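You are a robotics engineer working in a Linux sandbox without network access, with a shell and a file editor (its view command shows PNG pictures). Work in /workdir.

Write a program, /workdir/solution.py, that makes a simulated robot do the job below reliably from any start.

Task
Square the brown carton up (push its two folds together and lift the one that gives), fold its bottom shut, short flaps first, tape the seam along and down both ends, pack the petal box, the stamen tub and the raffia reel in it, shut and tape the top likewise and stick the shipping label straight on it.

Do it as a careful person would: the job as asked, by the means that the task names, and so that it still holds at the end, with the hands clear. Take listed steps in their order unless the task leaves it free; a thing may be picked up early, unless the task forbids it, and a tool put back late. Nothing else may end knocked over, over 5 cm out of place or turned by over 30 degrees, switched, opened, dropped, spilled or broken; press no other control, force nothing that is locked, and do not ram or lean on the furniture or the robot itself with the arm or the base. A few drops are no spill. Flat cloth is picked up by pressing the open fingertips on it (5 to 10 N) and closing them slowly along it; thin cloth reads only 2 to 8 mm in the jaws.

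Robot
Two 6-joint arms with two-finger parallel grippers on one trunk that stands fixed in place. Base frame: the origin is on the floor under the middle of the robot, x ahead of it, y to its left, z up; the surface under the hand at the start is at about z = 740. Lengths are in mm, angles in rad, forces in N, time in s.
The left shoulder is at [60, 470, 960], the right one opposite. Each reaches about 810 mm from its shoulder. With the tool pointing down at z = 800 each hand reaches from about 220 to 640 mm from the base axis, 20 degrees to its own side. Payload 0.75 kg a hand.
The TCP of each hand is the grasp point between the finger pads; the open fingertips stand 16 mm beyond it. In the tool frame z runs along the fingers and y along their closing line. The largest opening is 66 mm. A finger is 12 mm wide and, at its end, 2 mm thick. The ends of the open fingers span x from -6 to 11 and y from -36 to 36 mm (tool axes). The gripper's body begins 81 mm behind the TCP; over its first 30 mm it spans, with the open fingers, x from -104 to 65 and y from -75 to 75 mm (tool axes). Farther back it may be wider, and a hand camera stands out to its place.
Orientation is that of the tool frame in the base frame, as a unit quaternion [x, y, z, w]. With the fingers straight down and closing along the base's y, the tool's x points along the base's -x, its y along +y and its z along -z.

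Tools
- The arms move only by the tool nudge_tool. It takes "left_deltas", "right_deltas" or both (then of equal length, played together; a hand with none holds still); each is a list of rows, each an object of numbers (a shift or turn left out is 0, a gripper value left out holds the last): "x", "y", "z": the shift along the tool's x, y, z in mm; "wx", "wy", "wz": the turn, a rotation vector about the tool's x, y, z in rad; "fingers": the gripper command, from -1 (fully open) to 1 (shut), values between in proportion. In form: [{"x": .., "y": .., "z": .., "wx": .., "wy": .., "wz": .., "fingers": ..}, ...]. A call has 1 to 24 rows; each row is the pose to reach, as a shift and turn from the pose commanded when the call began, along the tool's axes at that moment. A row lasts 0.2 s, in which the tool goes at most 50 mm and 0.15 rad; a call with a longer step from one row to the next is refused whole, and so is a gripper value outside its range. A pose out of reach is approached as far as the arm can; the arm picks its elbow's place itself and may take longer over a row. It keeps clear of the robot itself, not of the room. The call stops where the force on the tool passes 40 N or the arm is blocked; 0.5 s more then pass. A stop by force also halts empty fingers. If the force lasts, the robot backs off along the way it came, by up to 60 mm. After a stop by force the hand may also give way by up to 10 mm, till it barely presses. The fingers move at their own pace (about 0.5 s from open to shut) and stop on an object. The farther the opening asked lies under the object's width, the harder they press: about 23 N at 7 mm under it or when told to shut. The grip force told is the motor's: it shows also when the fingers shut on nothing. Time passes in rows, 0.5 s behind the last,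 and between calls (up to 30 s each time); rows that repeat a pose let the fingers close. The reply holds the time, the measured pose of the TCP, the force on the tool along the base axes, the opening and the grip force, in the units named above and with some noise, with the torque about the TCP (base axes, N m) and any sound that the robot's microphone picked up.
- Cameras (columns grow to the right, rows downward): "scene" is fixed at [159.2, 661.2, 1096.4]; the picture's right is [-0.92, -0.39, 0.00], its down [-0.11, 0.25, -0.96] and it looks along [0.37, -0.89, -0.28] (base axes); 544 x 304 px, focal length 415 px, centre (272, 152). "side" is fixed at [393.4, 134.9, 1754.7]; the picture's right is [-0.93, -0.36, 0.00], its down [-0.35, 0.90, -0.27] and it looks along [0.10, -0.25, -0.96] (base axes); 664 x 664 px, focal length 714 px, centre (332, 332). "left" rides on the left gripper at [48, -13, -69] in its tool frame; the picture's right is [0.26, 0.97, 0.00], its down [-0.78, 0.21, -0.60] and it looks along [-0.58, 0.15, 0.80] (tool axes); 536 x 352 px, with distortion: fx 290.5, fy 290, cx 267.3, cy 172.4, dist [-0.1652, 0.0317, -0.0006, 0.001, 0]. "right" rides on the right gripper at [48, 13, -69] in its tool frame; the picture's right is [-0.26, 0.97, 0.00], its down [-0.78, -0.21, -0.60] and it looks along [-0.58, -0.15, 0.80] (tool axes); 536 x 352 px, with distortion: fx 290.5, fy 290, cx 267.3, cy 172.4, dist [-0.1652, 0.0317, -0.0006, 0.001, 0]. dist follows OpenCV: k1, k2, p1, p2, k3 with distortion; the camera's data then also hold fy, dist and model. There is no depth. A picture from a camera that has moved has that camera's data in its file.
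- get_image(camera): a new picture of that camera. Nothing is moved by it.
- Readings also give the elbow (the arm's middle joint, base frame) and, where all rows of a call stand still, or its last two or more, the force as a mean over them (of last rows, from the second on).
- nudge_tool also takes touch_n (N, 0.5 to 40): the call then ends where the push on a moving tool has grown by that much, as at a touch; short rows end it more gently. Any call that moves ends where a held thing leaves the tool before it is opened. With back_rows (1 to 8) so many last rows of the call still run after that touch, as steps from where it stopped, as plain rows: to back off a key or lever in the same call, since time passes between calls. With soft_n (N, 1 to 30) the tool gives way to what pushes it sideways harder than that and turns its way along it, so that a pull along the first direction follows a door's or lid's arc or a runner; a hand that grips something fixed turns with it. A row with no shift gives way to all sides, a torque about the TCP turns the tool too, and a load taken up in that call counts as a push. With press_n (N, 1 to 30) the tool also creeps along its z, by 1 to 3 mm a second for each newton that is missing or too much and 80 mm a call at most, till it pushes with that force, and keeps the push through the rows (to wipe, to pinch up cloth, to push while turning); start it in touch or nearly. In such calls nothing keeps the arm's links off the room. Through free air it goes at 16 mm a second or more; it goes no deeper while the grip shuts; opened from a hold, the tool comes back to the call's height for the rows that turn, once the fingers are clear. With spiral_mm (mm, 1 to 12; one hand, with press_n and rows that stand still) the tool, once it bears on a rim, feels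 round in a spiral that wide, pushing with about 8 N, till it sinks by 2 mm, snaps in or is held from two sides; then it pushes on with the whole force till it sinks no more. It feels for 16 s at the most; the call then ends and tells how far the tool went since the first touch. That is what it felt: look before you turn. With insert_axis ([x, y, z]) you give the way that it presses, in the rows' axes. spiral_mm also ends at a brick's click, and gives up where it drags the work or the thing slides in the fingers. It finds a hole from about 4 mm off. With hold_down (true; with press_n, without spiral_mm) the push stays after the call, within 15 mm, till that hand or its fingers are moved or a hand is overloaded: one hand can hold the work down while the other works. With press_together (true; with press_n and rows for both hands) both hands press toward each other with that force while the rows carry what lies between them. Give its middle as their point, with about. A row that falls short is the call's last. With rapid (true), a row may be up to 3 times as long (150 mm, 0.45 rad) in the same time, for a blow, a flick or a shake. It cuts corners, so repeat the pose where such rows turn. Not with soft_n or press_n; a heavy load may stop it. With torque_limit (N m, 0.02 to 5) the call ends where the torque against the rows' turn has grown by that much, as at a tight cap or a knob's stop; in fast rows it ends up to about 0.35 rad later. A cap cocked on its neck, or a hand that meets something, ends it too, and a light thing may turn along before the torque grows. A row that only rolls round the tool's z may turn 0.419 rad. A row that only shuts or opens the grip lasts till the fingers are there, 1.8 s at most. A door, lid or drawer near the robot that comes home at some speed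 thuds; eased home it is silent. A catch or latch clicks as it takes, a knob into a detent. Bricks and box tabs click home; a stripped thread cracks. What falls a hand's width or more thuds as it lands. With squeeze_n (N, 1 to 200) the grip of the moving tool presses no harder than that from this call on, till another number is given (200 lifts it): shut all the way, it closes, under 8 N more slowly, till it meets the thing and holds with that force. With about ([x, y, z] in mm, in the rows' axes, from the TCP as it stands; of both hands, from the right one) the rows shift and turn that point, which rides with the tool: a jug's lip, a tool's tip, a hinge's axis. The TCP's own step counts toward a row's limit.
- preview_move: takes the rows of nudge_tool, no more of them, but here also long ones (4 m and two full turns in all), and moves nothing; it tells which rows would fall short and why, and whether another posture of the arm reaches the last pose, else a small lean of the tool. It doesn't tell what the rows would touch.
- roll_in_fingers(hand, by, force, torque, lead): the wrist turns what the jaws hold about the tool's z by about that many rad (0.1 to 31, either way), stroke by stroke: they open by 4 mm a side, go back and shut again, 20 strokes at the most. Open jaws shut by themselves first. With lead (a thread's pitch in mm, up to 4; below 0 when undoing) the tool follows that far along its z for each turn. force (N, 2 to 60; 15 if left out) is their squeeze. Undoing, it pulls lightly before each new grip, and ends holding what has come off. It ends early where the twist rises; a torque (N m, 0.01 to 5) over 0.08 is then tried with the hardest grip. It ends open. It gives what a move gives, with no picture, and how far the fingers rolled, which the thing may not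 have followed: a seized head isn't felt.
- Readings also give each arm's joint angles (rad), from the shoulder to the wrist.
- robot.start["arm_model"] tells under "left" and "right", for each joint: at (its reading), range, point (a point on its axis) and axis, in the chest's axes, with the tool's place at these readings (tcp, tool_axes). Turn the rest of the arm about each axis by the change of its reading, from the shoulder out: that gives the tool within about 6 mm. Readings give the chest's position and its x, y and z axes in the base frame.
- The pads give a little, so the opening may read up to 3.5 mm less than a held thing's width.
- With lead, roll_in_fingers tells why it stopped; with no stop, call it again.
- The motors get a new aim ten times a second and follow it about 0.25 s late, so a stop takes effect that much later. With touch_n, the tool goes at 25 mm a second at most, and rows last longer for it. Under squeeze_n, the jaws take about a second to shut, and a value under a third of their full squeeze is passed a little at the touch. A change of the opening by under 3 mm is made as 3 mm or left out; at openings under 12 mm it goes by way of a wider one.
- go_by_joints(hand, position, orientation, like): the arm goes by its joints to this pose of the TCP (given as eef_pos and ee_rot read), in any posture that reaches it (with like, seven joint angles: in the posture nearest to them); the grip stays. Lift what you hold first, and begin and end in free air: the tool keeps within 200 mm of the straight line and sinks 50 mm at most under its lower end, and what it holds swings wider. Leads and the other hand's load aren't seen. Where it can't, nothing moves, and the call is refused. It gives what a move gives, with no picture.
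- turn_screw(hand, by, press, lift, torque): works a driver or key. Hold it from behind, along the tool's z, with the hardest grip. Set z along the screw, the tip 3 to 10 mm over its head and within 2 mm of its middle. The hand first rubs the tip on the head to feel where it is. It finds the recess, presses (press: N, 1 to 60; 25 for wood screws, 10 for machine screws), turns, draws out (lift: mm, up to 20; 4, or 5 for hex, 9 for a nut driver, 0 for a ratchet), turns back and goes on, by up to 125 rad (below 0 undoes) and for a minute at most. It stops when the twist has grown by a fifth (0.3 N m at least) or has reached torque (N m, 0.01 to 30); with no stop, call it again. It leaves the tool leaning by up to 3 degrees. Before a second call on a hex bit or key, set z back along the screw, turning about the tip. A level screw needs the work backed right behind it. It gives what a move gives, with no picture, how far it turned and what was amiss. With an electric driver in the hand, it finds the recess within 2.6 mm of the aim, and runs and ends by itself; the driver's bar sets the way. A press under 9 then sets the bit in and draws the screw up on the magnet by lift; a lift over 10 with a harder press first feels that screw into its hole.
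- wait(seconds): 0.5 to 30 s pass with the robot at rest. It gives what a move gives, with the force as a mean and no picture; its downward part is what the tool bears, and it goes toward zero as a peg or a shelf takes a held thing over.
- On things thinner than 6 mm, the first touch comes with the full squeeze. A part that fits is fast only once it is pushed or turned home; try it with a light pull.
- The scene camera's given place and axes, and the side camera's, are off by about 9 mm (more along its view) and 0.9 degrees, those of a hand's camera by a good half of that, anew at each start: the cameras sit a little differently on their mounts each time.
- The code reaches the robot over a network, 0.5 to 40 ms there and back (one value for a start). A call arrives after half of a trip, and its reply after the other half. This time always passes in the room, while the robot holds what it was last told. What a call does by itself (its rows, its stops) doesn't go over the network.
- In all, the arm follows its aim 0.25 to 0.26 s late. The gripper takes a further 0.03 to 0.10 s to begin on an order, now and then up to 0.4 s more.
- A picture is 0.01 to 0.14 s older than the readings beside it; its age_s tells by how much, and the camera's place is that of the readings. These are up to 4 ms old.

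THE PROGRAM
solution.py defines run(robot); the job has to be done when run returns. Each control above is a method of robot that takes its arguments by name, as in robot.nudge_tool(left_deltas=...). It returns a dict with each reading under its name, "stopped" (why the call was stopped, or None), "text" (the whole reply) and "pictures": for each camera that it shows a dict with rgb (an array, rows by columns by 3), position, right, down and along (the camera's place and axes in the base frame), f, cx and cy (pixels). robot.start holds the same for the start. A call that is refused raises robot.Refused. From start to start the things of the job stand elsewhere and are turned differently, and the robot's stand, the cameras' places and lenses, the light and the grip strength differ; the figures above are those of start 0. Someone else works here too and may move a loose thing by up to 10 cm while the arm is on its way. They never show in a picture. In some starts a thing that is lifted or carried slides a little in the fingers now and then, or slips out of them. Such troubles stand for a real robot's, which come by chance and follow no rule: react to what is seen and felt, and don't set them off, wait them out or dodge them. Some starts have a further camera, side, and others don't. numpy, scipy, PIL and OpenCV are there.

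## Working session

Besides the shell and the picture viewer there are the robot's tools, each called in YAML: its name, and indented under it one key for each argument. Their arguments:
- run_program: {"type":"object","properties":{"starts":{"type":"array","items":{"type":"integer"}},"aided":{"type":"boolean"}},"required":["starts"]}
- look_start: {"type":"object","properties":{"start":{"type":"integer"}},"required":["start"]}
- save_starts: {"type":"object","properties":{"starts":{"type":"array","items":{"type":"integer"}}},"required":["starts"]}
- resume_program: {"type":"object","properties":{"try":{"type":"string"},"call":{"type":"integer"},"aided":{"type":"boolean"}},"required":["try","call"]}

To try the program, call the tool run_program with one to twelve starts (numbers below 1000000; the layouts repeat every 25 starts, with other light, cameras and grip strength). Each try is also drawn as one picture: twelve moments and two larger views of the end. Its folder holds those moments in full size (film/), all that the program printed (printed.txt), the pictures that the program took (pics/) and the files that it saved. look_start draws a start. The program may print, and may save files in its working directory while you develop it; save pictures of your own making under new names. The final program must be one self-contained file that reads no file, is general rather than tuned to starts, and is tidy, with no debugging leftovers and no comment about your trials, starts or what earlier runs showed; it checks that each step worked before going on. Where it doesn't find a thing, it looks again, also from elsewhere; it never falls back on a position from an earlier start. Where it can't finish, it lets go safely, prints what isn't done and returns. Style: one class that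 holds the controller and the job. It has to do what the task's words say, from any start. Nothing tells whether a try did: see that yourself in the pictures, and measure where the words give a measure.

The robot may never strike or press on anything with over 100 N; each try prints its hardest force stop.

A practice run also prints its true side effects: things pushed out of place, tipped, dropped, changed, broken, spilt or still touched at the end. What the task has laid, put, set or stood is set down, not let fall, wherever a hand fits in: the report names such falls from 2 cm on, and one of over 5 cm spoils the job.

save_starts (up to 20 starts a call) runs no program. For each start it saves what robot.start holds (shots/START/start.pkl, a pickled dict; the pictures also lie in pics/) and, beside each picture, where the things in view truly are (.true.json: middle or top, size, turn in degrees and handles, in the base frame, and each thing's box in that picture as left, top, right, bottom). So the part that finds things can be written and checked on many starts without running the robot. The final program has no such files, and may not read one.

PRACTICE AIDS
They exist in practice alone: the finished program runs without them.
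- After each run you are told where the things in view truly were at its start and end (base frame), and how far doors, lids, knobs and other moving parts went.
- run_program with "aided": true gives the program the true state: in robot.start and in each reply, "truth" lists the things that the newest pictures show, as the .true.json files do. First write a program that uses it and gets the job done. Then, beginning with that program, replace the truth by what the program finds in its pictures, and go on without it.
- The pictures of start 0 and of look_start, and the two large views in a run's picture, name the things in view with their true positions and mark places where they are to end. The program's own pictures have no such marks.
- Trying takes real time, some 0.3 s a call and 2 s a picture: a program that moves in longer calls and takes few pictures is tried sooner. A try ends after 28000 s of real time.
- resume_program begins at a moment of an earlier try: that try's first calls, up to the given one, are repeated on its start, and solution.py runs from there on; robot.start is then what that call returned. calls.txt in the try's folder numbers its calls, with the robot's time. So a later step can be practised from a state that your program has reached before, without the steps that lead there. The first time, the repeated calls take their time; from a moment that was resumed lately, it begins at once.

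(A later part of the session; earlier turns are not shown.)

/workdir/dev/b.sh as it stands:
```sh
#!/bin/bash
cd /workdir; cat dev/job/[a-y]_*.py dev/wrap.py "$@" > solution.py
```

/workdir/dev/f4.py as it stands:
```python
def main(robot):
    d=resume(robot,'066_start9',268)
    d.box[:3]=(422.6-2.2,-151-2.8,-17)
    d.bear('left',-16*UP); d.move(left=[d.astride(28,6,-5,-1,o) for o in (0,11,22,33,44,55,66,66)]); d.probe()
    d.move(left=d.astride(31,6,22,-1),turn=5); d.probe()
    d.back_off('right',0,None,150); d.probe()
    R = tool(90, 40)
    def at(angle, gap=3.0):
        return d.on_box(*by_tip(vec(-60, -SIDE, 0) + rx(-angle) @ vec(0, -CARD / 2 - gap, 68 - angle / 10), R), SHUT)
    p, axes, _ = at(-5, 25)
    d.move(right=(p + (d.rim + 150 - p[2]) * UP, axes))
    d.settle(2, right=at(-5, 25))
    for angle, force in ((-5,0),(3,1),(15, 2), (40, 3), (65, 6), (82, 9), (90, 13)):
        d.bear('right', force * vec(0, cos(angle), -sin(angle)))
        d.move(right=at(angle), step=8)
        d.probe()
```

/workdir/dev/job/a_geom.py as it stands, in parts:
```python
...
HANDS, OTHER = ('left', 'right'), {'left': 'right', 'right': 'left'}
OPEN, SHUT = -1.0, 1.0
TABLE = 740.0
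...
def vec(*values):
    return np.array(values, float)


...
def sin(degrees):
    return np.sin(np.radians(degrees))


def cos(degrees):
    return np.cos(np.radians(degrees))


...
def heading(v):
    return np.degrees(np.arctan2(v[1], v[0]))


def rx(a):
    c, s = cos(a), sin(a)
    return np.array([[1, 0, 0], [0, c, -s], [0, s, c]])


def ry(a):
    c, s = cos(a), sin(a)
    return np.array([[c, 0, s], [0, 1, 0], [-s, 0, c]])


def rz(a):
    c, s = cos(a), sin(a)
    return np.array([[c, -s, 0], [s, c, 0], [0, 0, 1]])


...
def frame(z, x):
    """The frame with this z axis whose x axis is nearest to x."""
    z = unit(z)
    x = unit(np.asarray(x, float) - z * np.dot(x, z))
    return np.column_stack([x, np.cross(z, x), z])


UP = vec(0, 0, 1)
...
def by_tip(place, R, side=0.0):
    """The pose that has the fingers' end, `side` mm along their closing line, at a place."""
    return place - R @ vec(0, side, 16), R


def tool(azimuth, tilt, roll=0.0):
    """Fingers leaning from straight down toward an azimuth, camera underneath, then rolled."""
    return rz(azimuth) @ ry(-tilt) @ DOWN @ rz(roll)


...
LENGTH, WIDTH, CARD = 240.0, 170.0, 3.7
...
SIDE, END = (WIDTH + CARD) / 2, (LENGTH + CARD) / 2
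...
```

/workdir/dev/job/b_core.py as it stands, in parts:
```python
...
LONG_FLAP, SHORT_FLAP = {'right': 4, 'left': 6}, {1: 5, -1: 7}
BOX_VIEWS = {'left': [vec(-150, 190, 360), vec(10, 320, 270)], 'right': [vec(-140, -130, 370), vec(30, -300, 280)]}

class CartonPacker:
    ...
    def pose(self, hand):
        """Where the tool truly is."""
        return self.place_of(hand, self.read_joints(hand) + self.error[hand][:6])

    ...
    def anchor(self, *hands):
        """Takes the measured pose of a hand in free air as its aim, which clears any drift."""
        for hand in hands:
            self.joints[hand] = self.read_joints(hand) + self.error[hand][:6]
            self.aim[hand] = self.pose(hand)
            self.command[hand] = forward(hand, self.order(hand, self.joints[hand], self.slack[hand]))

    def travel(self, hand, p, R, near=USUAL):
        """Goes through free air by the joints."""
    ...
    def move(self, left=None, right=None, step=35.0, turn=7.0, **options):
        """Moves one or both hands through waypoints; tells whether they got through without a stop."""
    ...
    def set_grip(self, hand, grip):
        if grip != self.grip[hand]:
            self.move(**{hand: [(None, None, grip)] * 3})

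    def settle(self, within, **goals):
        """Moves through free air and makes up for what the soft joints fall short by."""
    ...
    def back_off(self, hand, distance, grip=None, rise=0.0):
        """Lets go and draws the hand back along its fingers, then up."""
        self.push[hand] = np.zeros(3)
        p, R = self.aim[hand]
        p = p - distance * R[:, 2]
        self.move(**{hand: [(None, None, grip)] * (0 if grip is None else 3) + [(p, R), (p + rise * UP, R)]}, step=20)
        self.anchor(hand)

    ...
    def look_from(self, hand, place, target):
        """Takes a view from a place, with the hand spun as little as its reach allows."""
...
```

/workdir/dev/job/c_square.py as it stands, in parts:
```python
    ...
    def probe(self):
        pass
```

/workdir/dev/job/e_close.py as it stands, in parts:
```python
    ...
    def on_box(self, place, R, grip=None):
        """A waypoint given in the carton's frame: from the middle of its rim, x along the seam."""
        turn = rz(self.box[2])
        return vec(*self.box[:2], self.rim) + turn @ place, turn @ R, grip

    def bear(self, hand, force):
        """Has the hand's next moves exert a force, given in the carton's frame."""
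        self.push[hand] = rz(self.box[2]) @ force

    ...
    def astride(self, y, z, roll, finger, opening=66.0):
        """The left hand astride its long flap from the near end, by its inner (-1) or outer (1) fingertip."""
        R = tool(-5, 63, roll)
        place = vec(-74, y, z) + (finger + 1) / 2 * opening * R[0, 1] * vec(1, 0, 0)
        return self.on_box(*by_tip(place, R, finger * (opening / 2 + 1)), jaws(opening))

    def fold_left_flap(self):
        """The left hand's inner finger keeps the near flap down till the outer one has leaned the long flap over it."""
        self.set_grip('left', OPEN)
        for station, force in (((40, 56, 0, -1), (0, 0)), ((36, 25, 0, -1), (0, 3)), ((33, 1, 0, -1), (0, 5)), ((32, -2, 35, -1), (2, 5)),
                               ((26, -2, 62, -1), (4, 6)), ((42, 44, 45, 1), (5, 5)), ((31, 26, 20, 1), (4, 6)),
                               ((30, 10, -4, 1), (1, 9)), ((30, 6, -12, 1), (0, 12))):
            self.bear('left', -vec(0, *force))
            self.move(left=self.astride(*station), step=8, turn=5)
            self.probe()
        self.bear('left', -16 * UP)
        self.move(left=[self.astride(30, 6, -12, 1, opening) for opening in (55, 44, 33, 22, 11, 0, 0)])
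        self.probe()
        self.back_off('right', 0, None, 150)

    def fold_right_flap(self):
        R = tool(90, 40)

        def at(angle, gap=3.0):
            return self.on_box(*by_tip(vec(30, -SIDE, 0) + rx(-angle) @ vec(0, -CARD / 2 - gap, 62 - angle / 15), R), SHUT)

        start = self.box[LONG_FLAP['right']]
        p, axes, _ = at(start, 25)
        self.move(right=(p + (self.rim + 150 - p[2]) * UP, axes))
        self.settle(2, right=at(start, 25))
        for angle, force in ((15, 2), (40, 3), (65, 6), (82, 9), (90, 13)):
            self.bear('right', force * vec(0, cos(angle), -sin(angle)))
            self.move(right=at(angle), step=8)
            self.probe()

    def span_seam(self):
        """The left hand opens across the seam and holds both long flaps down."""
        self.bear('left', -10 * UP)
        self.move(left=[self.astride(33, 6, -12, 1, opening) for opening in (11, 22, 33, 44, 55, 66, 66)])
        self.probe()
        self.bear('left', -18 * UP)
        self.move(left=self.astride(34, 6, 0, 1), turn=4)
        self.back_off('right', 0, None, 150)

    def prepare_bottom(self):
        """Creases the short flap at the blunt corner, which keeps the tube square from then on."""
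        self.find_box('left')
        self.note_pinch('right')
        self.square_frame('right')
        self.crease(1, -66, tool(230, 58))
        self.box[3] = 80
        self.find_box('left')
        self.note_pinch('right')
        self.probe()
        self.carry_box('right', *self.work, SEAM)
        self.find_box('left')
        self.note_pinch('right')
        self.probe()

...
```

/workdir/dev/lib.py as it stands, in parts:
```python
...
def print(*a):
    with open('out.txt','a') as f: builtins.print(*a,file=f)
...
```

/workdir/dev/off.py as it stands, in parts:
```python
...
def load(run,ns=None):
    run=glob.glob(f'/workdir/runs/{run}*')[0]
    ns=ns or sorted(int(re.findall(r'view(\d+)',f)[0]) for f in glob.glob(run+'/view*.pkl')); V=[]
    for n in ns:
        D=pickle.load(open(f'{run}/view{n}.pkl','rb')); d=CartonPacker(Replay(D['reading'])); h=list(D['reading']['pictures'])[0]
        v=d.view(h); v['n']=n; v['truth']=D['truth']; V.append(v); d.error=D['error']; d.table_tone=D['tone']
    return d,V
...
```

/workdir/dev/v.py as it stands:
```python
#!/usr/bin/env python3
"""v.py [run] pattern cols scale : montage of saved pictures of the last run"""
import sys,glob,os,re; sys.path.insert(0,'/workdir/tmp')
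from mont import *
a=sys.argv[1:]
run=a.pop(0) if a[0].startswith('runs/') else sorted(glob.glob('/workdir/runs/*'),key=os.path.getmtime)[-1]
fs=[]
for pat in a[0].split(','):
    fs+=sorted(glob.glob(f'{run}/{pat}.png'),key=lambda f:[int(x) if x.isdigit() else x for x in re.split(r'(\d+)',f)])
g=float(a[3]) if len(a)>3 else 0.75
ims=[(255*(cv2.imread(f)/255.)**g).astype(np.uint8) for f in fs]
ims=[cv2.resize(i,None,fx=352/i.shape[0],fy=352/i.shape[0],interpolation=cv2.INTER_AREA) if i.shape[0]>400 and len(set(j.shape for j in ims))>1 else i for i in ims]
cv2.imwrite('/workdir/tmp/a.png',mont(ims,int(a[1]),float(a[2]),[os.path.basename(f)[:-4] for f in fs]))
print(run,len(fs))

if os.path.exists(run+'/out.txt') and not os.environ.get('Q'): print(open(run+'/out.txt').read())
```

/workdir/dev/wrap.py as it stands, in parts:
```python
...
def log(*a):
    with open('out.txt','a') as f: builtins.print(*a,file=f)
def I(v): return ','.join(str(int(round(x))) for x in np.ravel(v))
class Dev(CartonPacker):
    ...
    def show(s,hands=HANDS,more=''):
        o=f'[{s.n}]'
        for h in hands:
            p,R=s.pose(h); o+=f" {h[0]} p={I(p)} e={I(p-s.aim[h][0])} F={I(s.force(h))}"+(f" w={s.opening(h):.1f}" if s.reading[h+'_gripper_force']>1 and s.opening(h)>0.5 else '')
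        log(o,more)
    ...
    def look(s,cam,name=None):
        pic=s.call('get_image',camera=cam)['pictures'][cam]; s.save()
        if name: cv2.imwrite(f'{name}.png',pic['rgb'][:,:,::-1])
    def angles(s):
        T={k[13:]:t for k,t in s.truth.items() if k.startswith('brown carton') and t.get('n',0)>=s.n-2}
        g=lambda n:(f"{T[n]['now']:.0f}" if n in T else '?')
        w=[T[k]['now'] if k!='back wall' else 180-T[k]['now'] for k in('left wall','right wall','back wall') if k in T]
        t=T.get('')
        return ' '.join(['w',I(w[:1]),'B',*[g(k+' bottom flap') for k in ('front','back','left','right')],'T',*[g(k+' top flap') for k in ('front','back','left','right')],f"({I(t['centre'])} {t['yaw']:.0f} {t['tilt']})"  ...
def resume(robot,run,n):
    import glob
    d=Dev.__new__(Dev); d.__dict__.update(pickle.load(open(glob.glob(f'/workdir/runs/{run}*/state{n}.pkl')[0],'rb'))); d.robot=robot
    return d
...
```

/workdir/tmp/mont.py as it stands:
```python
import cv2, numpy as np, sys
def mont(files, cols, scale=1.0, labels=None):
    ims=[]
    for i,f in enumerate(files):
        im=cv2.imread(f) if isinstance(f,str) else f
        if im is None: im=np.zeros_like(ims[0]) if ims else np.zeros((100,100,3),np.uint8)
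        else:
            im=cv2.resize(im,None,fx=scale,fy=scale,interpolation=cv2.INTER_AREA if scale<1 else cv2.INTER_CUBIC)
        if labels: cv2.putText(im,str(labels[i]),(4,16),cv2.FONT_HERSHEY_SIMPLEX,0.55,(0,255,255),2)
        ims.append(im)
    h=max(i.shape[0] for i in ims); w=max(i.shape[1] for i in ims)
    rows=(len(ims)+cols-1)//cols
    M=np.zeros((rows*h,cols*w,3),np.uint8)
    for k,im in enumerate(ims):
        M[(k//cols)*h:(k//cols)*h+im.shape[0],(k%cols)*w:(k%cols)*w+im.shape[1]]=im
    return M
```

resume_program:
  try: "066_start9"
  call: 268
  aided: true

```text
start 9: the program ran to its end; ended at 277 s after 22 calls; force stops 0; side effects: carton back is still touched; carton right bottom is still touched; carton front bottom is still touched; picture: runs/068_start9/film.png
truly, at the start (base frame, mm): brown carton middle [433.0, -36.0, 742.0], turned -104.0 degrees; petal box middle [319.0, 286.0, 760.0], turned -106.0 degrees; brown carton inside top [390.0, -25.0, 828.0], turned -104.0 degrees; stamen tub middle [453.0, 343.0, 769.0], turned -90.0 degrees; raffia reel middle [442.0, 235.0, 765.0], turned -84.0 degrees; shipping label middle [560.0, 308.0, 815.0], turned -118.0 degrees; brown carton left bottom flap middle [354.0, 19.0, 749.0], turned to 0.0 degrees (shut 90.0, open 0.0); brown carton front bottom flap middle [342.0, -14.0, 742.0], turned to 0.0 degrees (shut 90.0, open 0.0); brown carton left wall middle [441.0, -2.0, 749.0], turned to 2.0 degrees (shut 90.0, open 0.0); brown carton back bottom flap middle [302.0, -179.0, 752.0], turned to 0.0 degrees (shut 90.0, open 0.0); brown carton back wall middle [393.0, -201.0, 752.0], turned to 178.0 degrees (shut 90.0, open 0.0); brown carton left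 top flap middle [529.0, -23.0, 749.0], turned to 0.0 degrees (shut 90.0, open 0.0); brown carton front top flap middle [524.0, -58.0, 742.0], turned to 0.0 degrees (shut 90.0, open 0.0); brown carton back top flap middle [484.0, -223.0, 752.0], turned to 0.0 degrees (shut 90.0, open 0.0); label feeder middle [583.0, 296.0, 777.0], turned -118.0 degrees; carton leaflet middle [776.0, -47.0, 873.0], turned -77.0 degrees
truly, at the end (base frame, mm): brown carton middle [464.0, -21.0, 876.0], turned 162.0 degrees; petal box middle [319.0, 286.0, 760.0], turned -106.0 degrees; brown carton inside top [438.0, -104.0, 921.0], turned 162.0 degrees; stamen tub middle [453.0, 343.0, 769.0], turned -90.0 degrees; raffia reel middle [442.0, 235.0, 765.0], turned -84.0 degrees; shipping label middle [560.0, 308.0, 815.0], turned -118.0 degrees; brown carton right bottom flap middle [359.0, -80.0, 924.0], turned to 88.1 degrees (shut 90.0, open 0.0); brown carton back bottom flap middle [406.0, -183.0, 970.0], turned to 1.8 degrees (shut 90.0, open 0.0); brown carton back wall middle [405.0, -184.0, 876.0], turned to 92.2 degrees (shut 90.0, open 0.0); brown carton right wall middle [318.0, -66.0, 876.0], turned to 87.8 degrees (shut 90.0, open 0.0); brown carton front bottom flap middle [452.0, -58.0, 945.0], turned to 65.5 degrees (shut 90.0, open 0.0); brown carton left bottom flap middle [510.0, -125.0, 924.0], turned to 89.2 degrees (shut 90.0, open 0.0); brown carton back top flap middle [405.0, -186.0, 783.0], turned to -1.5 degrees (shut 90.0, open 0.0); brown carton right top flap middle [319.0, -66.0, 786.0], turned to 0.4 degrees (shut 90.0, open 0.0); brown carton front top flap middle [462.0, -26.0, 782.0], turned to 7.1 degrees (shut 90.0, open 0.0); brown carton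 left wall middle [551.0, -140.0, 876.0], turned to 87.8 degrees (shut 90.0, open 0.0)
truly, parts that move: brown carton left bottom flap turns from 90 (shut) to 0 (open) degrees: 0 at the start, 0 to 93.8 on the way, 89.2 at the end; brown carton front bottom flap turns from 90 (shut) to 0 (open) degrees: 0 at the start, 0 to 90.3 on the way, 65.5 at the end; brown carton left wall turns from 90 (shut) to 0 (open) degrees: 2 at the start, 2 to 87.8 on the way, 87.8 at the end; brown carton back bottom flap turns from 90 (shut) to 0 (open) degrees: 0 at the start, -5.8 to 9.9 on the way, 1.8 at the end; brown carton back wall turns from 90 (shut) to 0 (open) degrees: 178 at the start, 92.2 to 178 on the way, 92.2 at the end; brown carton left top flap turns from 90 (shut) to 0 (open) degrees: 0 at the start, -0.3 to 0 on the way, -0.3 at the end; brown carton front top flap turns from 90 (shut) to 0 (open) degrees: 0 at the start, -0.7 to 11 on the way, 7.1 at the end; brown carton back top flap turns from 90 (shut) to 0 (open) degrees: 0 at the start, -1.5 to 0.6 on the way, -1.5 at the end
```

```bash
cd /workdir; python3 dev/v.py 'p*' 5 0.5 | tail -30
```

```text
/workdir/runs/068_start9 10
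[270] l p=357,-66,941 e=1,2,3 F=1,-8,10 r p=482,-173,940 e=-1,0,2 F=0,-1,4 w 88 B 90 -6 93 90 T -0 2 -0 0 (448,-68,876 163 90)
[272] l p=361,-70,953 e=-2,0,1 F=0,-2,9 r p=481,-172,939 e=-2,1,1 F=0,0,3 w 88 B 90 -6 94 90 T 1 ? -0 0 (449,-66,876 163 90)
[274] l p=362,-70,954 e=-1,0,2 F=-1,0,8 r p=480,-172,1093 e=0,0,0 F=-12,-8,-7 w 88 B 90 -6 90 90 T 1 1 -0 0 (449,-66,876 163 90)
[278] l p=362,-70,955 e=-1,0,3 F=-1,0,8 r p=330,-239,1007 e=-2,1,0 F=-5,-3,-2 w 88 B 90 -6 90 90 T 1 0 ? 0 (449,-66,876 163 90)
[280] l p=362,-70,955 e=-1,0,3 F=-1,0,6 r p=332,-228,1008 e=-2,2,1 F=-4,-4,-1 w 88 B 90 -6 90 90 T 1 0 ? 0 (449,-66,876 163 90)
[282] l p=362,-70,955 e=-1,0,3 F=-3,2,8 r p=336,-216,1005 e=-2,1,0 F=-7,-8,-1 w 88 B 90 3 90 90 T 1 0 ? 0 (449,-65,876 163 90)
[284] l p=365,-68,955 e=2,2,3 F=0,1,6 r p=343,-194,991 e=-2,-1,-1 F=-6,-8,0 w 88 B 90 10 90 90 T 11 -1 ? 0 (454,-49,875 163 89)
[286] l p=367,-66,952 e=4,4,0 F=1,1,5 r p=348,-178,967 e=-3,0,-3 F=-6,-8,1 w 88 B 63 5 89 88 T 5 -1 ? 0 (462,-26,876 162 90)
[288] l p=367,-66,952 e=4,4,0 F=1,1,5 r p=348,-175,946 e=-4,-2,-7 F=0,-4,3 w 88 B 65 3 89 88 T 6 -1 ? 0 (464,-22,876 162 90)
[290] l p=367,-66,952 e=4,4,0 F=0,2,5 r p=348,-174,940 e=-4,-1,-4 F=0,-5,11 w 88 B 66 2 89 88 T 7 -2 ? 0 (464,-21,876 162 90)
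```

```bash
cd /workdir; sed -i 's/d.astride(28,6,-5,-1,o)/d.astride(28,6,3,-1,o)/; s/d.astride(31,6,22,-1)/d.astride(32,6,-20,-1)/; s/((-5,0),(3,1),(15, 2)/((15, 2)/' dev/f4.py; dev/b.sh dev/f4.py; python3 dev/mock.py 066_start9 268
```

```text
mock ok
```

resume_program:
  try: "066_start9"
  call: 268
  aided: true

```text
start 9: the program ran to its end; ended at 276 s after 18 calls; force stops 0; side effects: carton back bottom is still touched; carton front bottom is still touched; picture: runs/069_start9/film.png
truly, at the start (base frame, mm): brown carton middle [433.0, -36.0, 742.0], turned -104.0 degrees; petal box middle [319.0, 286.0, 760.0], turned -106.0 degrees; brown carton inside top [390.0, -25.0, 828.0], turned -104.0 degrees; stamen tub middle [453.0, 343.0, 769.0], turned -90.0 degrees; raffia reel middle [442.0, 235.0, 765.0], turned -84.0 degrees; shipping label middle [560.0, 308.0, 815.0], turned -118.0 degrees; brown carton left bottom flap middle [354.0, 19.0, 749.0], turned to 0.0 degrees (shut 90.0, open 0.0); brown carton front bottom flap middle [342.0, -14.0, 742.0], turned to 0.0 degrees (shut 90.0, open 0.0); brown carton left wall middle [441.0, -2.0, 749.0], turned to 2.0 degrees (shut 90.0, open 0.0); brown carton back bottom flap middle [302.0, -179.0, 752.0], turned to 0.0 degrees (shut 90.0, open 0.0); brown carton back wall middle [393.0, -201.0, 752.0], turned to 178.0 degrees (shut 90.0, open 0.0); brown carton left top flap middle [529.0, -23.0, 749.0], turned to 0.0 degrees (shut 90.0, open 0.0); brown carton front top flap middle [524.0, -58.0, 742.0], turned to 0.0 degrees (shut 90.0, open 0.0); brown carton back top flap middle [484.0, -223.0, 752.0], turned to 0.0 degrees (shut 90.0, open 0.0); label feeder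 middle [583.0, 296.0, 777.0], turned -118.0 degrees; carton leaflet middle [776.0, -47.0, 873.0], turned -77.0 degrees
truly, at the end (base frame, mm): brown carton middle [448.0, -68.0, 876.0], turned 163.0 degrees; petal box middle [319.0, 286.0, 760.0], turned -106.0 degrees; brown carton inside top [422.0, -150.0, 921.0], turned 163.0 degrees; stamen tub middle [453.0, 343.0, 769.0], turned -90.0 degrees; raffia reel middle [442.0, 235.0, 765.0], turned -84.0 degrees; shipping label middle [560.0, 308.0, 815.0], turned -118.0 degrees; brown carton right bottom flap middle [344.0, -127.0, 923.0], turned to 90.0 degrees (shut 90.0, open 0.0); brown carton back bottom flap middle [403.0, -190.0, 927.0], turned to 90.3 degrees (shut 90.0, open 0.0); brown carton right wall middle [303.0, -113.0, 876.0], turned to 87.8 degrees (shut 90.0, open 0.0); brown carton front bottom flap middle [435.0, -109.0, 927.0], turned to 90.3 degrees (shut 90.0, open 0.0); brown carton back wall middle [391.0, -231.0, 876.0], turned to 92.2 degrees (shut 90.0, open 0.0); brown carton left bottom flap middle [495.0, -172.0, 923.0], turned to 90.0 degrees (shut 90.0, open 0.0); brown carton right top flap middle [304.0, -113.0, 786.0], turned to 0.4 degrees (shut 90.0, open 0.0); brown carton front top flap middle [448.0, -67.0, 783.0], turned to -0.2 degrees (shut 90.0, open 0.0); brown carton left wall middle [536.0, -186.0, 876.0], turned to 87.8 degrees (shut 90.0, open 0.0); brown carton left top flap middle [536.0, -186.0, 787.0], turned to -0.3 degrees (shut 90.0, open 0.0)
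truly, parts that move: brown carton left bottom flap turns from 90 (shut) to 0 (open) degrees: 0 at the start, 0 to 93.8 on the way, 90 at the end; brown carton front bottom flap turns from 90 (shut) to 0 (open) degrees: 0 at the start, 0 to 90.3 on the way, 90.3 at the end; brown carton left wall turns from 90 (shut) to 0 (open) degrees: 2 at the start, 2 to 87.8 on the way, 87.8 at the end; brown carton back bottom flap turns from 90 (shut) to 0 (open) degrees: 0 at the start, -5.8 to 90.3 on the way, 90.3 at the end; brown carton back wall turns from 90 (shut) to 0 (open) degrees: 178 at the start, 92.2 to 178 on the way, 92.2 at the end; brown carton left top flap turns from 90 (shut) to 0 (open) degrees: 0 at the start, -0.3 to 0 on the way, -0.3 at the end; brown carton front top flap turns from 90 (shut) to 0 (open) degrees: 0 at the start, -0.7 to 0.4 on the way, -0.2 at the end; brown carton back top flap turns from 90 (shut) to 0 (open) degrees: 0 at the start, 0 to 1.9 on the way, 1.4 at the end
```

```bash
cd /workdir; python3 dev/v.py 'p*' 4 0.5 | tail -30
```

```text
/workdir/runs/069_start9 8
[270] l p=359,-67,944 e=1,2,2 F=1,-8,10 r p=482,-174,940 e=-1,0,2 F=0,-2,3 w 88 B 90 -6 94 90 T -1 2 -0 0 (448,-68,876 163 90)
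[272] l p=354,-62,932 e=1,2,2 F=4,-3,11 r p=482,-173,939 e=-1,0,1 F=0,-1,4 w 88 B 90 -6 94 90 T -0 ? -0 0 (448,-68,876 163 90)
[274] l p=354,-62,932 e=1,2,2 F=2,-1,11 r p=480,-172,1093 e=0,0,0 F=-12,-8,-7 w 88 B 90 -6 90 90 T -0 2 -0 0 (448,-68,876 163 90)
[278] l p=354,-62,932 e=1,2,2 F=1,1,12 r p=337,-216,1004 e=-2,1,-1 F=-6,-6,-1 w 88 B 90 6 90 90 T -0 2 ? 0 (448,-67,876 163 90)
[280] l p=354,-62,932 e=1,3,2 F=0,5,14 r p=345,-194,992 e=-1,0,0 F=-5,-10,2 w 88 B 90 30 90 90 T 0 1 ? 0 (449,-67,876 163 90)
[282] l p=354,-61,931 e=1,3,1 F=0,2,13 r p=350,-176,975 e=0,2,5 F=-3,-7,7 w 88 B 90 56 90 90 T 0 1 ? 0 (449,-67,876 163 90)
[284] l p=354,-62,932 e=1,3,2 F=1,-2,12 w=66.1 r p=351,-169,955 e=0,4,2 F=5,2,11 w 88 B 90 83 90 90 T 0 1 -0 0 (448,-67,876 163 90)
[286] l p=354,-62,932 e=1,3,2 F=2,0,10 w=65.8 r p=351,-169,949 e=-1,3,5 F=2,-1,17 w 88 B 90 90 90 90 T -0 ? -0 0 (448,-68,876 163 90)
```

```bash
cd /workdir
cat dev/e25.py dev/e26.py dev/e27.py dev/e28.py; grep -n "def gunpose" -A14 dev/*.py | head -30; cat dev/clear.py; tail -25 runs/046_start9/out.txt
```

```text
def run(robot):
    d=resume(robot,'042_start9',200)
    d.move(right=(A([400,-440,950.]),DOWN,-1)); d.anchor('right'); d.look('right','a0')
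    t=d.truth.get('red tape gun',dict(handles=[[366,-457,769]],yaw=0)); print(t)
    Y=Rz(t['yaw']); g=A(t['handles'][0])+Y@A([44,0,-2]); R=Y@DOWN
    d.move(right=[(g+[0,0,60],R)]); d.anchor('right'); d.look('right','a1')
    d.move(right=[(g,R)],step=15); d.move(right=[(None,None,1)]*3); d.look('right','a2'); gunpose(d)
    k=3
    for seq in ([10,20],[30,40],[50,60]):
        d.push['right']=A([0,0,4.])
        d.move(right=[(g+Y@A([190*(1-K(a))*0.5,0,190*S(a)]),R) for a in seq],step=15)
        d.look('right',f'a{k}'); gunpose(d); k+=1
    d.move(right=(g+[0,0,300],R),step=20); d.look('right','a6'); d.look('scene','a7'); gunpose(d)
def run(robot):
    d=resume(robot,'043_start9',216)
    rol,G=gunpose(d); c,C,th=boxframe(d)
    p=A([450,-440,1100.])
    d.move(right=[(p,DOWN),(p,tool(90,0)),(p+[-20,60,20],tool(165,0))]); gunpose(d)
    def P(y,z,phi,x=0):
        W=C@Rx(-phi)@frame([-1,0,0],x=[0,0,-1]); R=W@G.T
        return (c+C@A([x,y,z])-R@rol,R)
    d.move(right=[P(-230,0,0)],turn=0.08); d.move(right=P(-150,-45,10),step=15); d.anchor('right'); d.look('scene','a0'); d.look('left','b0'); d.look('side','c0'); rol,G=gunpose(d)
    d.move(right=P(-140,-45,10),step=5); d.look('left'); gunpose(d)
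    d.push['right']=C@A([0,4,4.]); d.move(right=P(-131,-45,10),step=3); d.look('scene','a1'); d.look('left','b1'); d.look('side','c1'); gunpose(d); d.angles()
    d.move(right=P(-131,0,10),step=5); d.look('scene','a2'); d.look('left','b2'); d.look('side','c2'); gunpose(d); d.angles()
    d.push['right']=C@A([0,4,-2.]); d.move(right=[P(-128,8,10),P(-120,11,10),P(-90,11,10)],step=4); d.look('scene','a3'); d.look('left','b3'); d.look('side','c3'); gunpose(d); d.angles()
    d.move(right=[P(-90,40,10)],step=4); d.look('scene','a4'); d.look('left','b4'); d.look('side','c4'); gunpose(d); d.angles()
def run(robot):
    d=resume(robot,'044_start9',234)
    c,C,th=boxframe(d)
    gx=A([-S(55),0,K(55)]); gy=A([0,1,0.]); G=np.column_stack([gx,gy,np.cross(gx,gy)]); rol=A([15,9,-24])+236*gx-32.5*unit([0,1,0.])+A([0,-20,0])
    def P(y,z,phi,x=0):
        W=C@Rx(-phi)@frame([-1,0,0],x=[0,0,-1]); R=W@G.T
        return (c+C@A([x,y,z])-R@rol,R)
    def L(n): d.look('scene',f'a{n}'); d.look('side',f'c{n}'); gunpose(d); d.angles()
    d.push['right']=C@A([0,2,6.]); d.move(right=[P(-125,40,10)],step=5); L(0)
    d.push['left']=A([0,0,-12.]); d.move(left=(d.aim['left'][0]+C@A([0,85,0]),None),step=6); 
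    d.push['right']=C@A([0,5,5.]); d.move(right=[P(-90,40,25),P(-50,40,25)],step=5); L(1)
    d.push['right']=C@A([0,3,-2.]); d.move(right=[P(-50,10,25)],step=5); L(2)
    d.move(right=[P(-10,10,25)],step=5); L(3)
    d.push['left']*=0; d.move(left=(d.aim['left'][0]+C@A([0,30,40]),None),step=6); L(4)
    d.push['right']=C@A([0,2,4.]); d.move(right=[P(-10,40,25)],step=5); L(5)
def run(robot):
    d=resume(robot,'045_start9',249)
    c,C,th=boxframe(d)
    gx=A([-S(55),0,K(55)]); gy=A([0,1,0.]); G=np.column_stack([gx,gy,np.cross(gx,gy)]); rol=A([15,9,-24])+236*gx-32.5*unit([0,1,0.])+A([0,-10,0])
    def P(y,z,phi,x=0):
        W=C@Rx(-phi)@frame([-1,0,0],x=[0,0,-1]); R=W@G.T
        return (c+C@A([x,y,z])-R@rol,R)
    def L(n): d.look('scene',f'a{n}'); d.look('side',f'c{n}'); gunpose(d)
    d.push['right']=C@A([0,2,2.])
    for k,phi in enumerate((0,-15,-30)):
        d.move(right=[P(-15,12,phi)],step=8,turn=0.05)
    L(0)
    d.move(right=[P(-5,22,-35)],step=5,turn=0.05); L(1)
    d.move(right=[P(0,25,-50)],step=5,turn=0.05); L(2)
    d.move(right=[P(0,60,-50)],step=5,turn=0.05); L(3)
    d.move(right=[P(0,110,-50)],step=8,turn=0.05); L(4)
    d.move(right=[P(-30,170,-50)],step=8,turn=0.05); L(5)
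dev/h.py:5:def gunpose(d,h='right'):
dev/h.py-6-    """roller centre and gun axes in the tool frame, from truth"""
dev/h.py-7-    t=d.truth['red tape gun']; p,R=d.pose(h); v=R.T@(A(t['centre'])-t['handles'][0])
dev/h.py-8-    gy=A([0,np.sign(v[1]),0.]); gx=unit(v*[1,0,1]); G=np.column_stack([gx,gy,np.cross(gx,gy)])
dev/h.py-9-    hp=R.T@(A(t['handles'][0])-p); rol=hp+236*gx-32.5*gy
dev/h.py-10-    print('   gun: handle in tool',I(hp),'v',I(v),'angle',round(np.degrees(np.arctan2(-gx[0],gx[2]))),'roller',I(p+R@rol),[k for k in d.truth if 'tape' in k and 'gun' not in k] or '')
dev/h.py-11-    return rol,G
exec(open('/workdir/dev/off.py').read())
from scipy.spatial import cKDTree
def blk(lo,hi): return (vec(*lo)+vec(*hi))/2+CUBE*(vec(*hi)-vec(*lo))
def cloud(V,sp=5):
    n=[max(2,int(np.linalg.norm(V[k]-V[0])/sp)+1) for k in (4,2,1)]
    g=np.stack(np.meshgrid(*[np.linspace(0,1,k) for k in n],indexing='ij'),-1).reshape(-1,3); g=g[((g==0)|(g==1)).any(1)]
    w=np.prod(np.where(CUBE[None]>0,g[:,None],1-g[:,None]),2); return w@V
_c={}
def parts(hand,w):
    if (hand,w) not in _c:
        P={}
        for s,n in((-1,'f-'),(1,'f+')):
            P[n]=cloud(np.array([[(-6,6)[i] if k else(-22,14)[i],s*(w/2+j*(2 if k else 30)),16 if k else -75] for i in(0,1) for j in(0,1) for k in(0,1)],float),3)
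        y=CAMERA_PLACE[hand][1]
        P['rail']=cloud(blk((-25,-75,-105),(20,75,-79))); P['brk']=cloud(blk((-104,-21,-125),(-25,21,-81))); P['cam']=cloud(blk((30,y-18,-98),(65,y+18,-62)))
        P['wrist']=cloud(blk((-28,-30,-225),(28,30,-105)),8); _c[hand,w]=P
    return _c[hand,w]
def world(hand,p,R,w,q=None):
    P={k:p+v@R.T for k,v in parts(hand,w).items()}
    if q is not None:
        pts=chain(hand,q)[2]; a=frame(pts[3]-pts[2],UP+0.01); P['fore']=pts[2]+cloud(blk((-25,-28,0),(25,28,300)),10)@a.T
    return P
def sdf(pts,V):
    E=np.array([V[4]-V[0],V[2]-V[0],V[1]-V[0]]); L=np.linalg.norm(E,axis=1); d=np.abs((pts-V.mean(0))@np.linalg.inv(E))*L-L/2
    return np.linalg.norm(np.maximum(d,0),axis=1)+np.minimum(d.max(1),0)
NAMES=['Wr','Lr','lr','Wf','Sf','sf','Wl','Ll','ll','Wn','Sn','sn']
def gaps(P,solids,names=NAMES,lim=15):
    o=[]
    for k,v in P.items():
        for n,V in zip(names,solids):
            g=sdf(v,V).min()
            if g<lim: o.append(f'{k}/{n}:{g:.0f}')
    return ' '.join(o)
def between(P,Q):
    return min((cKDTree(b).query(a)[0].min().round(),k,l) for k,a in P.items() for l,b in Q.items())
def reach(hand,p,R,near=USUAL):
    q=inverse(hand,p,R,near); D=np.linalg.norm(p-HAND_LENGTH*R[:,2]-SHOULDER[hand])
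    return q,f'D{D:.0f} '+('--' if q is None else 'q'+I(np.degrees(q[1:]))+('' if ((q>LOWEST+.08)&(q<HIGHEST-.08)).all() else '!!'))
[251] r p=412,-158,1146 e=0,2,-3 F=4,8,-1 w=22.0 g=24
[252] r p=417,-211,1130 e=0,2,-3 F=3,7,-3 w=22.0 g=24
[253] r p=422,-260,1102 e=1,0,-2 F=5,5,-2 w=22.0 g=24
   gun: handle in tool 30,9,-32 v -74,11,59 angle 51 roller 416,-146,944 
[256] r p=422,-263,1100 e=0,1,-2 F=7,4,-2 w=22.0 g=24
   gun: handle in tool 33,9,-32 v -74,10,59 angle 52 roller 416,-137,954 
  TEXT 259 ['right hand out of reach, approached as far as the arm can: row 8 (row 8: joint 6 at its end (1 is at the shoulder); short by 9.0 mm and 0.035 rad)']
[259] r p=422,-281,1074 e=0,0,0 F=4,5,-3 w=22.0 g=24
   gun: handle in tool 40,10,-35 v -72,12,62 angle 49 roller 426,-135,962 
```

```bash
cd /workdir; ls runs/043_start9/*.png runs/046_start9/*.png | xargs -n1 basename | tr '\n' ' '; python3 - <<'E'
import sys; sys.path.insert(0,'/workdir/tmp')
from mont import *
fs=['runs/043_start9/a0.png','runs/043_start9/a1.png','runs/043_start9/a6.png','runs/043_start9/a7.png','runs/044_start9/a1.png','runs/045_start9/a3.png']
ims=[cv2.resize((255*(cv2.imread(f)/255.)**.75).astype(np.uint8),(536,352)) for f in fs]
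cv2.imwrite('tmp/a.png',mont(ims,3,1.0,fs))
E
cat dev/off.py
```

```text
a0.png a1.png a2.png a3.png a4.png a5.png a6.png a7.png film.png a0.png a1.png a2.png c0.png c1.png c2.png film.png """offline helpers: loads the job code and the views that a run saved"""
import glob,re,sys,os
exec(''.join(open(f).read() for f in sorted(glob.glob('/workdir/dev/job/[a-y]_*.py'))+['/workdir/dev/wrap.py']),globals())
log=print
class Replay:
    def __init__(s,r): s.start=r
    def get_image(s,camera): return s.start
def load(run,ns=None):
    run=glob.glob(f'/workdir/runs/{run}*')[0]
    ns=ns or sorted(int(re.findall(r'view(\d+)',f)[0]) for f in glob.glob(run+'/view*.pkl')); V=[]
    for n in ns:
        D=pickle.load(open(f'{run}/view{n}.pkl','rb')); d=CartonPacker(Replay(D['reading'])); h=list(D['reading']['pictures'])[0]
        v=d.view(h); v['n']=n; v['truth']=D['truth']; V.append(v); d.error=D['error']; d.table_tone=D['tone']
    return d,V
def picture(v):
    g=np.exp(np.stack([v['tone'][...,1],0*v['light'],v['tone'][...,0]],-1)); g=g/g.mean(2,keepdims=True)*(v['light'][...,None]+4)-4
    return (255*np.clip(g/255,0,1)**0.8).astype(np.uint8)
def overlay(d,v,solids,colour=None,cam=None,zoom=1):
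    im=cv2.resize(picture(v),None,fx=zoom,fy=zoom); cam=cam or d.camera(v); m=outline(cam,solids)
    if not len(m): return im
    px=locate(cam,solids,m); o=find_edges(d.shows(v,colour),v['clear'],px,m[:,3:],3) if colour else np.zeros(len(m))
    for p,k in zip(px,o): cv2.circle(im,tuple(np.round(((p+.5)*zoom-.5)*16).astype(int)),16,(0,255,0) if abs(k)<1.5 else (0,0,255),-1,shift=4)
    return im
sys.path.insert(0,'/workdir/tmp'); from mont import mont
```

View /workdir/tmp/a.png

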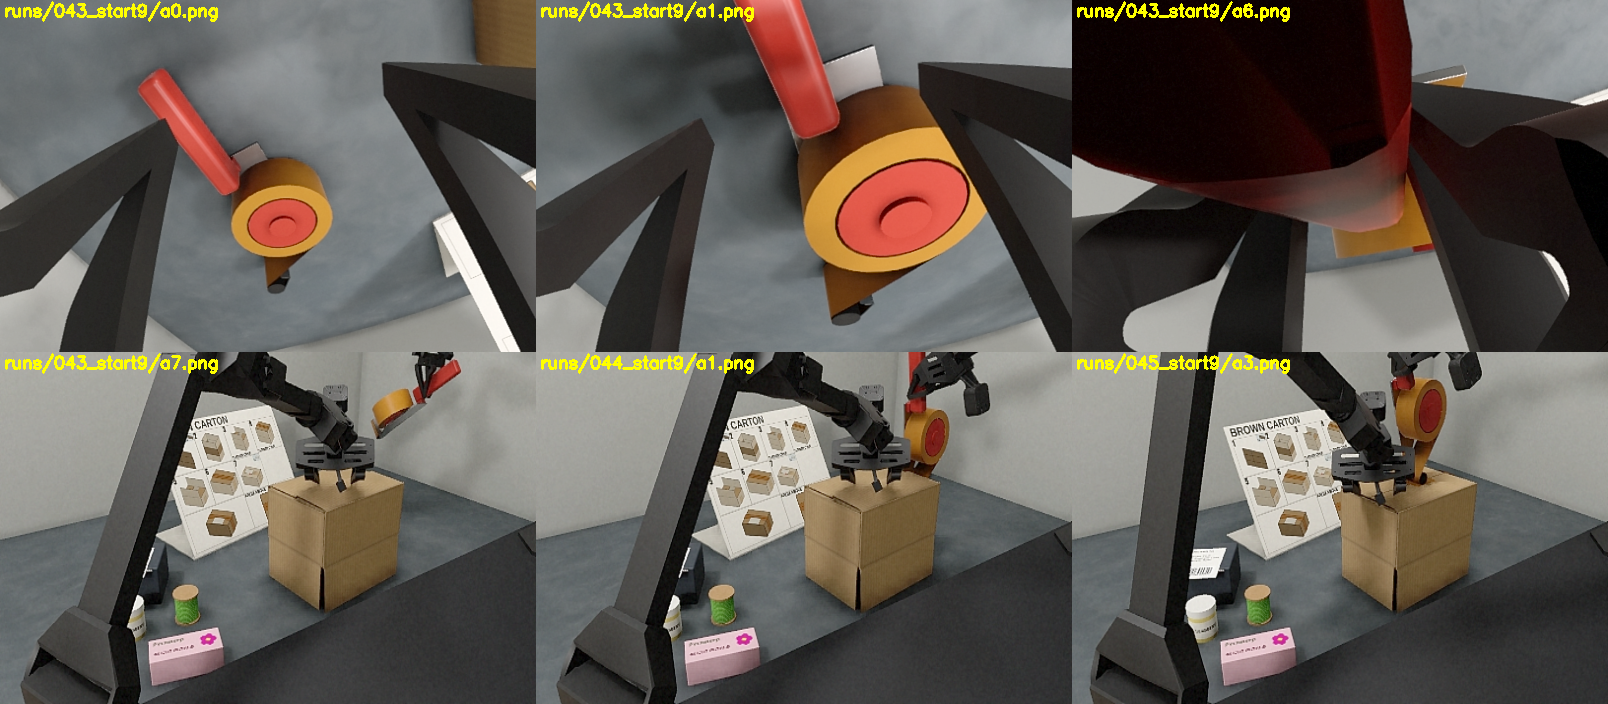

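```bash
cd /workdir; python3 - <<'E'
import re
s=open('dev/job/e_close.py').read()
a=s.index("        self.bear('left', -16 * UP)\n"); b=s.index("    def prepare_bottom")
s=s[:a]+'''        self.bear('left', -16 * UP)
        self.move(left=[self.astride(30, 6, -12, 1, opening) for opening in (55, 44, 33, 22, 11, 0)]
                  + [self.astride(28, 6, 3, -1, opening) for opening in (0, 11, 22, 33, 44, 55, 66, 66)]
                  + [self.astride(32, 6, -20, -1)], turn=5)
        self.probe()
        self.back_off('right', 0, None, 150)

    def fold_right_flap(self):
        """The right hand pushes its long flap over, against the left hand's outer finger behind the other wall."""
        R = tool(90, 40)

        def at(angle, gap=3.0):
            return self.on_box(*by_tip(vec(-60, -SIDE, 0) + rx(-angle) @ vec(0, -CARD / 2 - gap, 68 - angle / 10), R), SHUT)

        start = self.box[LONG_FLAP['right']]
        p, axes, _ = at(start, 25)
        self.move(right=(p + (self.rim + 150 - p[2]) * UP, axes))
        self.settle(2, right=at(start, 25))
        for angle, force in ((15, 2), (40, 3), (65, 6), (82, 9), (90, 13)):
            self.bear('right', force * vec(0, cos(angle), -sin(angle)))
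            self.move(right=at(angle), step=8)
            self.probe()

    def span_seam(self):
        """The left hand opens across the seam and holds both long flaps down."""
        self.bear('left', -12 * UP)
        self.move(left=[self.astride(28, 6, 3, -1, opening) for opening in (66, 55, 44, 33, 22, 11, 0)], turn=5)
        self.probe()
        p, R = self.aim['right']
        self.move(right=(p + rz(self.box[2]) @ vec(60, 0, 0), R), step=15)
        self.move(left=[self.astride(26, 6, -6, 1, opening) for opening in (0, 11, 22, 33, 44, 52, 52)])
        self.probe()
        self.bear('left', -22 * UP)
        self.move(left=self.astride(27, 6, 0, 1, 52), turn=4)
        self.back_off('right', 0, None, 150)

'''+s[b:]
open('dev/job/e_close.py','w').write(s)
E
cat > dev/job/f_tape.py <<'E'

    # ------------------------------------------------------------ taping

    def gun_grip(self, gun, pitch=0.0, rise=0.0):
        """The right hand's pose at the handle of the lying gun."""
        turn = rz(gun[2])
        return vec(*gun[:2], TABLE + rise) + turn @ GUN_GRIP, turn @ ry(pitch) @ GUN_IN_HAND.T

    def roller_at(self, x, z, lean):
        """The right hand's pose that has the roller over the seam, the handle leaning toward the near end."""
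        axes = frame([0, -1, 0], [sin(lean), 0, -cos(lean)])
        return self.on_box(vec(x, 0, z) - axes @ (ROLLER - GUN_GRIP + vec(self.creep, 0, 0)), axes @ GUN_IN_HAND.T)

    def carry_way(self):
        """The way of the gun from its place on the table to above the carton's far wall."""
        (start, _), (end, R, _) = self.gun_grip(self.gun), self.roller_at(END + 45, 40, 10)
        way = [self.gun_grip(self.gun, 12, 70), self.gun_grip(self.gun, 35, 190)]
        for share in (0.35, 0.7):
            place = start + share ** 2 * (end - start)
            way.append((vec(*place[:2], max(end[2], TABLE + 280)),
                        rz(self.gun[2] + share * (self.box[2] - 90 - self.gun[2])) @ ry(35 + 55 * share) @ GUN_IN_HAND.T))
        return way + [(end, R)]

    def take_gun(self):
        p, R = self.gun_grip(self.gun, 3)
        self.travel('right', p + 110 * UP, R)
        self.settle(2, right=(p + 45 * UP, R, OPEN))
        self.move(right=(p, R), step=15)
        self.set_grip('right', SHUT)
        self.creep = 0.0
        self.push['right'] = GUN_WEIGHT * UP
E
python3 - <<'E'
s=open('/workdir/dev/job/b_core.py').read()
s=s.replace("BOX_VIEWS =","""# In the frame of the lying tape gun: from the table under its roll, x toward the roller.
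GUN_GRIP, ROLLER, ROLLER_RADIUS, GUN_WEIGHT = vec(-94, -29.5, 27), vec(98, -62, 29), 11.5, 4.5
GUN_IN_HAND = frame([-cos(55), 0, -sin(55)], [-sin(55), 0, cos(55)])
BOX_VIEWS =""")
open('/workdir/dev/job/b_core.py','w').write(s)
E
cat >> dev/wrap.py <<'E'
def true_gun(s):
    t=s.truth['red tape gun']; return vec(*(vec(*t['centre'][:2])+rz(t['yaw'])[:2,:2]@(44,11.5)-s.offset),t['yaw'])
def _gun(s):
    t=s.truth['red tape gun']; p,R=s.pose('right'); o=np.r_[s.offset,0]
    h=(vec(*t['handles'][0])-o-p)@R@GUN_IN_HAND; v=(vec(*t['centre'])-t['handles'][0])@R@GUN_IN_HAND
    tw=heading(v)-np.degrees(np.arctan2(18,94)); pv=np.degrees(np.arctan2(-v[2],v[0])); rol=h+ry(pv)@rz(tw)@vec(236,-32.5,0)
    w=(p+R@GUN_IN_HAND@rol-vec(*s.box[:2],s.rim))@rz(s.box[2])
    return f"t={s.reading['time_s']:.0f} gun h={I(h-vec(-44,0,2))} tw={tw:.0f} pv={pv:.0f} roller={I(w)}"+('' if t['n']>=s.n-1 else ' STALE')
def _gprobe(s,cam='side'):
    s.look(cam,f'p{s.n}'); s.show(HANDS,_gun(s)+' '+s.angles().split('T')[1])
Dev.gprobe=_gprobe; Dev.offset=vec(2.2,2.8)
E
cat > dev/f4.py <<'E'
def main(robot):
    d=resume(robot,'069_start9',286)
    d.span_seam(); d.probe()
    d.set_grip('right',OPEN)
    d.gun=true_gun(d); log(d.gun,d.truth['red tape gun'])
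    for pl in ((-130,0,330),(-150,-80,230)): d.look_from('right',vec(*d.gun[:2],TABLE)+pl,vec(*d.gun[:2],TABLE)+(-40,0,30))
    d.take_gun(); d.gprobe()
    for w in d.carry_way(): d.move(right=w,step=30); d.gprobe('scene')
    d.anchor('right')
    d.move(right=d.roller_at(END+35,-55,10),step=20); d.gprobe()
E
dev/b.sh dev/f4.py; V=1 python3 dev/mock.py 069_start9 286 | tail -5
```

```text
TRACE KeyError('n') 
   main: d.take_gun(); d.gprobe() 
   _gprobe: s.look(cam,f'p{s.n}'); s.show(HANDS,_gun(s)+' '+s.angles().split('T')[1]) 
   _gun: return f"t={s.reading['time_s']:.0f} gun h={I(h-vec(-44,0,2))} tw={tw:.0f} pv={pv:.0f} roller={I(w)}"+('' if t
```

```bash
cd /workdir; python3 - <<'E'
import pickle
d=pickle.load(open('runs/069_start9/state286.pkl','rb')); print(d['truth']['red tape gun'])
E
sed -i "s/if t\['n'\]>=s.n-1/if t.get('n',0)>=s.n-1/" dev/wrap.py
sed -i "s/    d.gun=true_gun(d); log(d.gun,d.truth\['red tape gun'\])/    d.gun=true_gun(d)/; s/^    d.take_gun(); d.gprobe()/    d.gun=true_gun(d); log(d.gun,d.truth['red tape gun']); d.take_gun(); d.gprobe()/" dev/f4.py
dev/b.sh dev/f4.py; V=1 python3 dev/mock.py 069_start9 286 | tail -9
```

```text
{'name': 'red tape gun', 'centre': [550.0, -487.0, 769.0], 'size': [307.0, 125.0, 58.0], 'yaw': 9.0, 'tilt': 0, 'foot_top_z': [740.0, 798.0], 'handles': [[461.0, -519.0, 769.0]]}
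[291] l p=333,-126,913 e=-4,2,-31 F=2,0,10 w=65.8 r p=407,-194,927 e=-2,-4,-17 F=2,-1,17 w 88 B 90 90 90 90 T -0 ? -0 0 (448,-68,876 163 90)
[294] l p=334,-119,888 e=-5,8,-52 F=2,0,10 w=65.8 r p=409,-192,1105 e=0,0,0 F=2,-1,17 w 88 B 90 90 90 90 T -0 ? -0 0 (448,-68,876 163 90)
[ 589.5 -471.6    9. ] {'name': 'red tape gun', 'centre': [550.0, -487.0, 769.0], 'size': [307.0, 125.0, 58.0], 'yaw': 9.0, 'tilt': 0, 'foot_top_z': [740.0, 798.0], 'handles': [[461.0, -519.0, 769.0]]}
[310] l p=334,-119,888 e=-5,8,-52 F=2,0,10 w=65.8 r p=492,-512,751 e=-9,3,-16 F=2,-1,17 t=276 gun h=8,-4,13 tw=-0 pv=-5 roller=371,-267,-159 STALE  -0 ? -0 0 (448,-68,876 163 90)
[312] l p=334,-119,888 e=-5,8,-52 F=2,0,10 w=65.8 r p=503,-514,841 e=2,2,4 F=2,-1,17 t=276 gun h=14,-1,-81 tw=-0 pv=-12 roller=370,-266,-158 STALE  -0 ? -0 0 (448,-68,876 163 90)
[314] l p=334,-119,888 e=-5,8,-52 F=2,0,10 w=65.8 r p=502,-514,947 e=0,2,-10 F=2,-1,17 t=276 gun h=114,-3,-171 tw=2 pv=-36 roller=367,-257,-159 STALE  -0 ? -0 0 (448,-68,876 163 90)
TRACE RuntimeError("a place is out of the right arm's reach") 
   main: for w in d.carry_way(): d.move(right=w,step=30); d.gprobe('scene')
```

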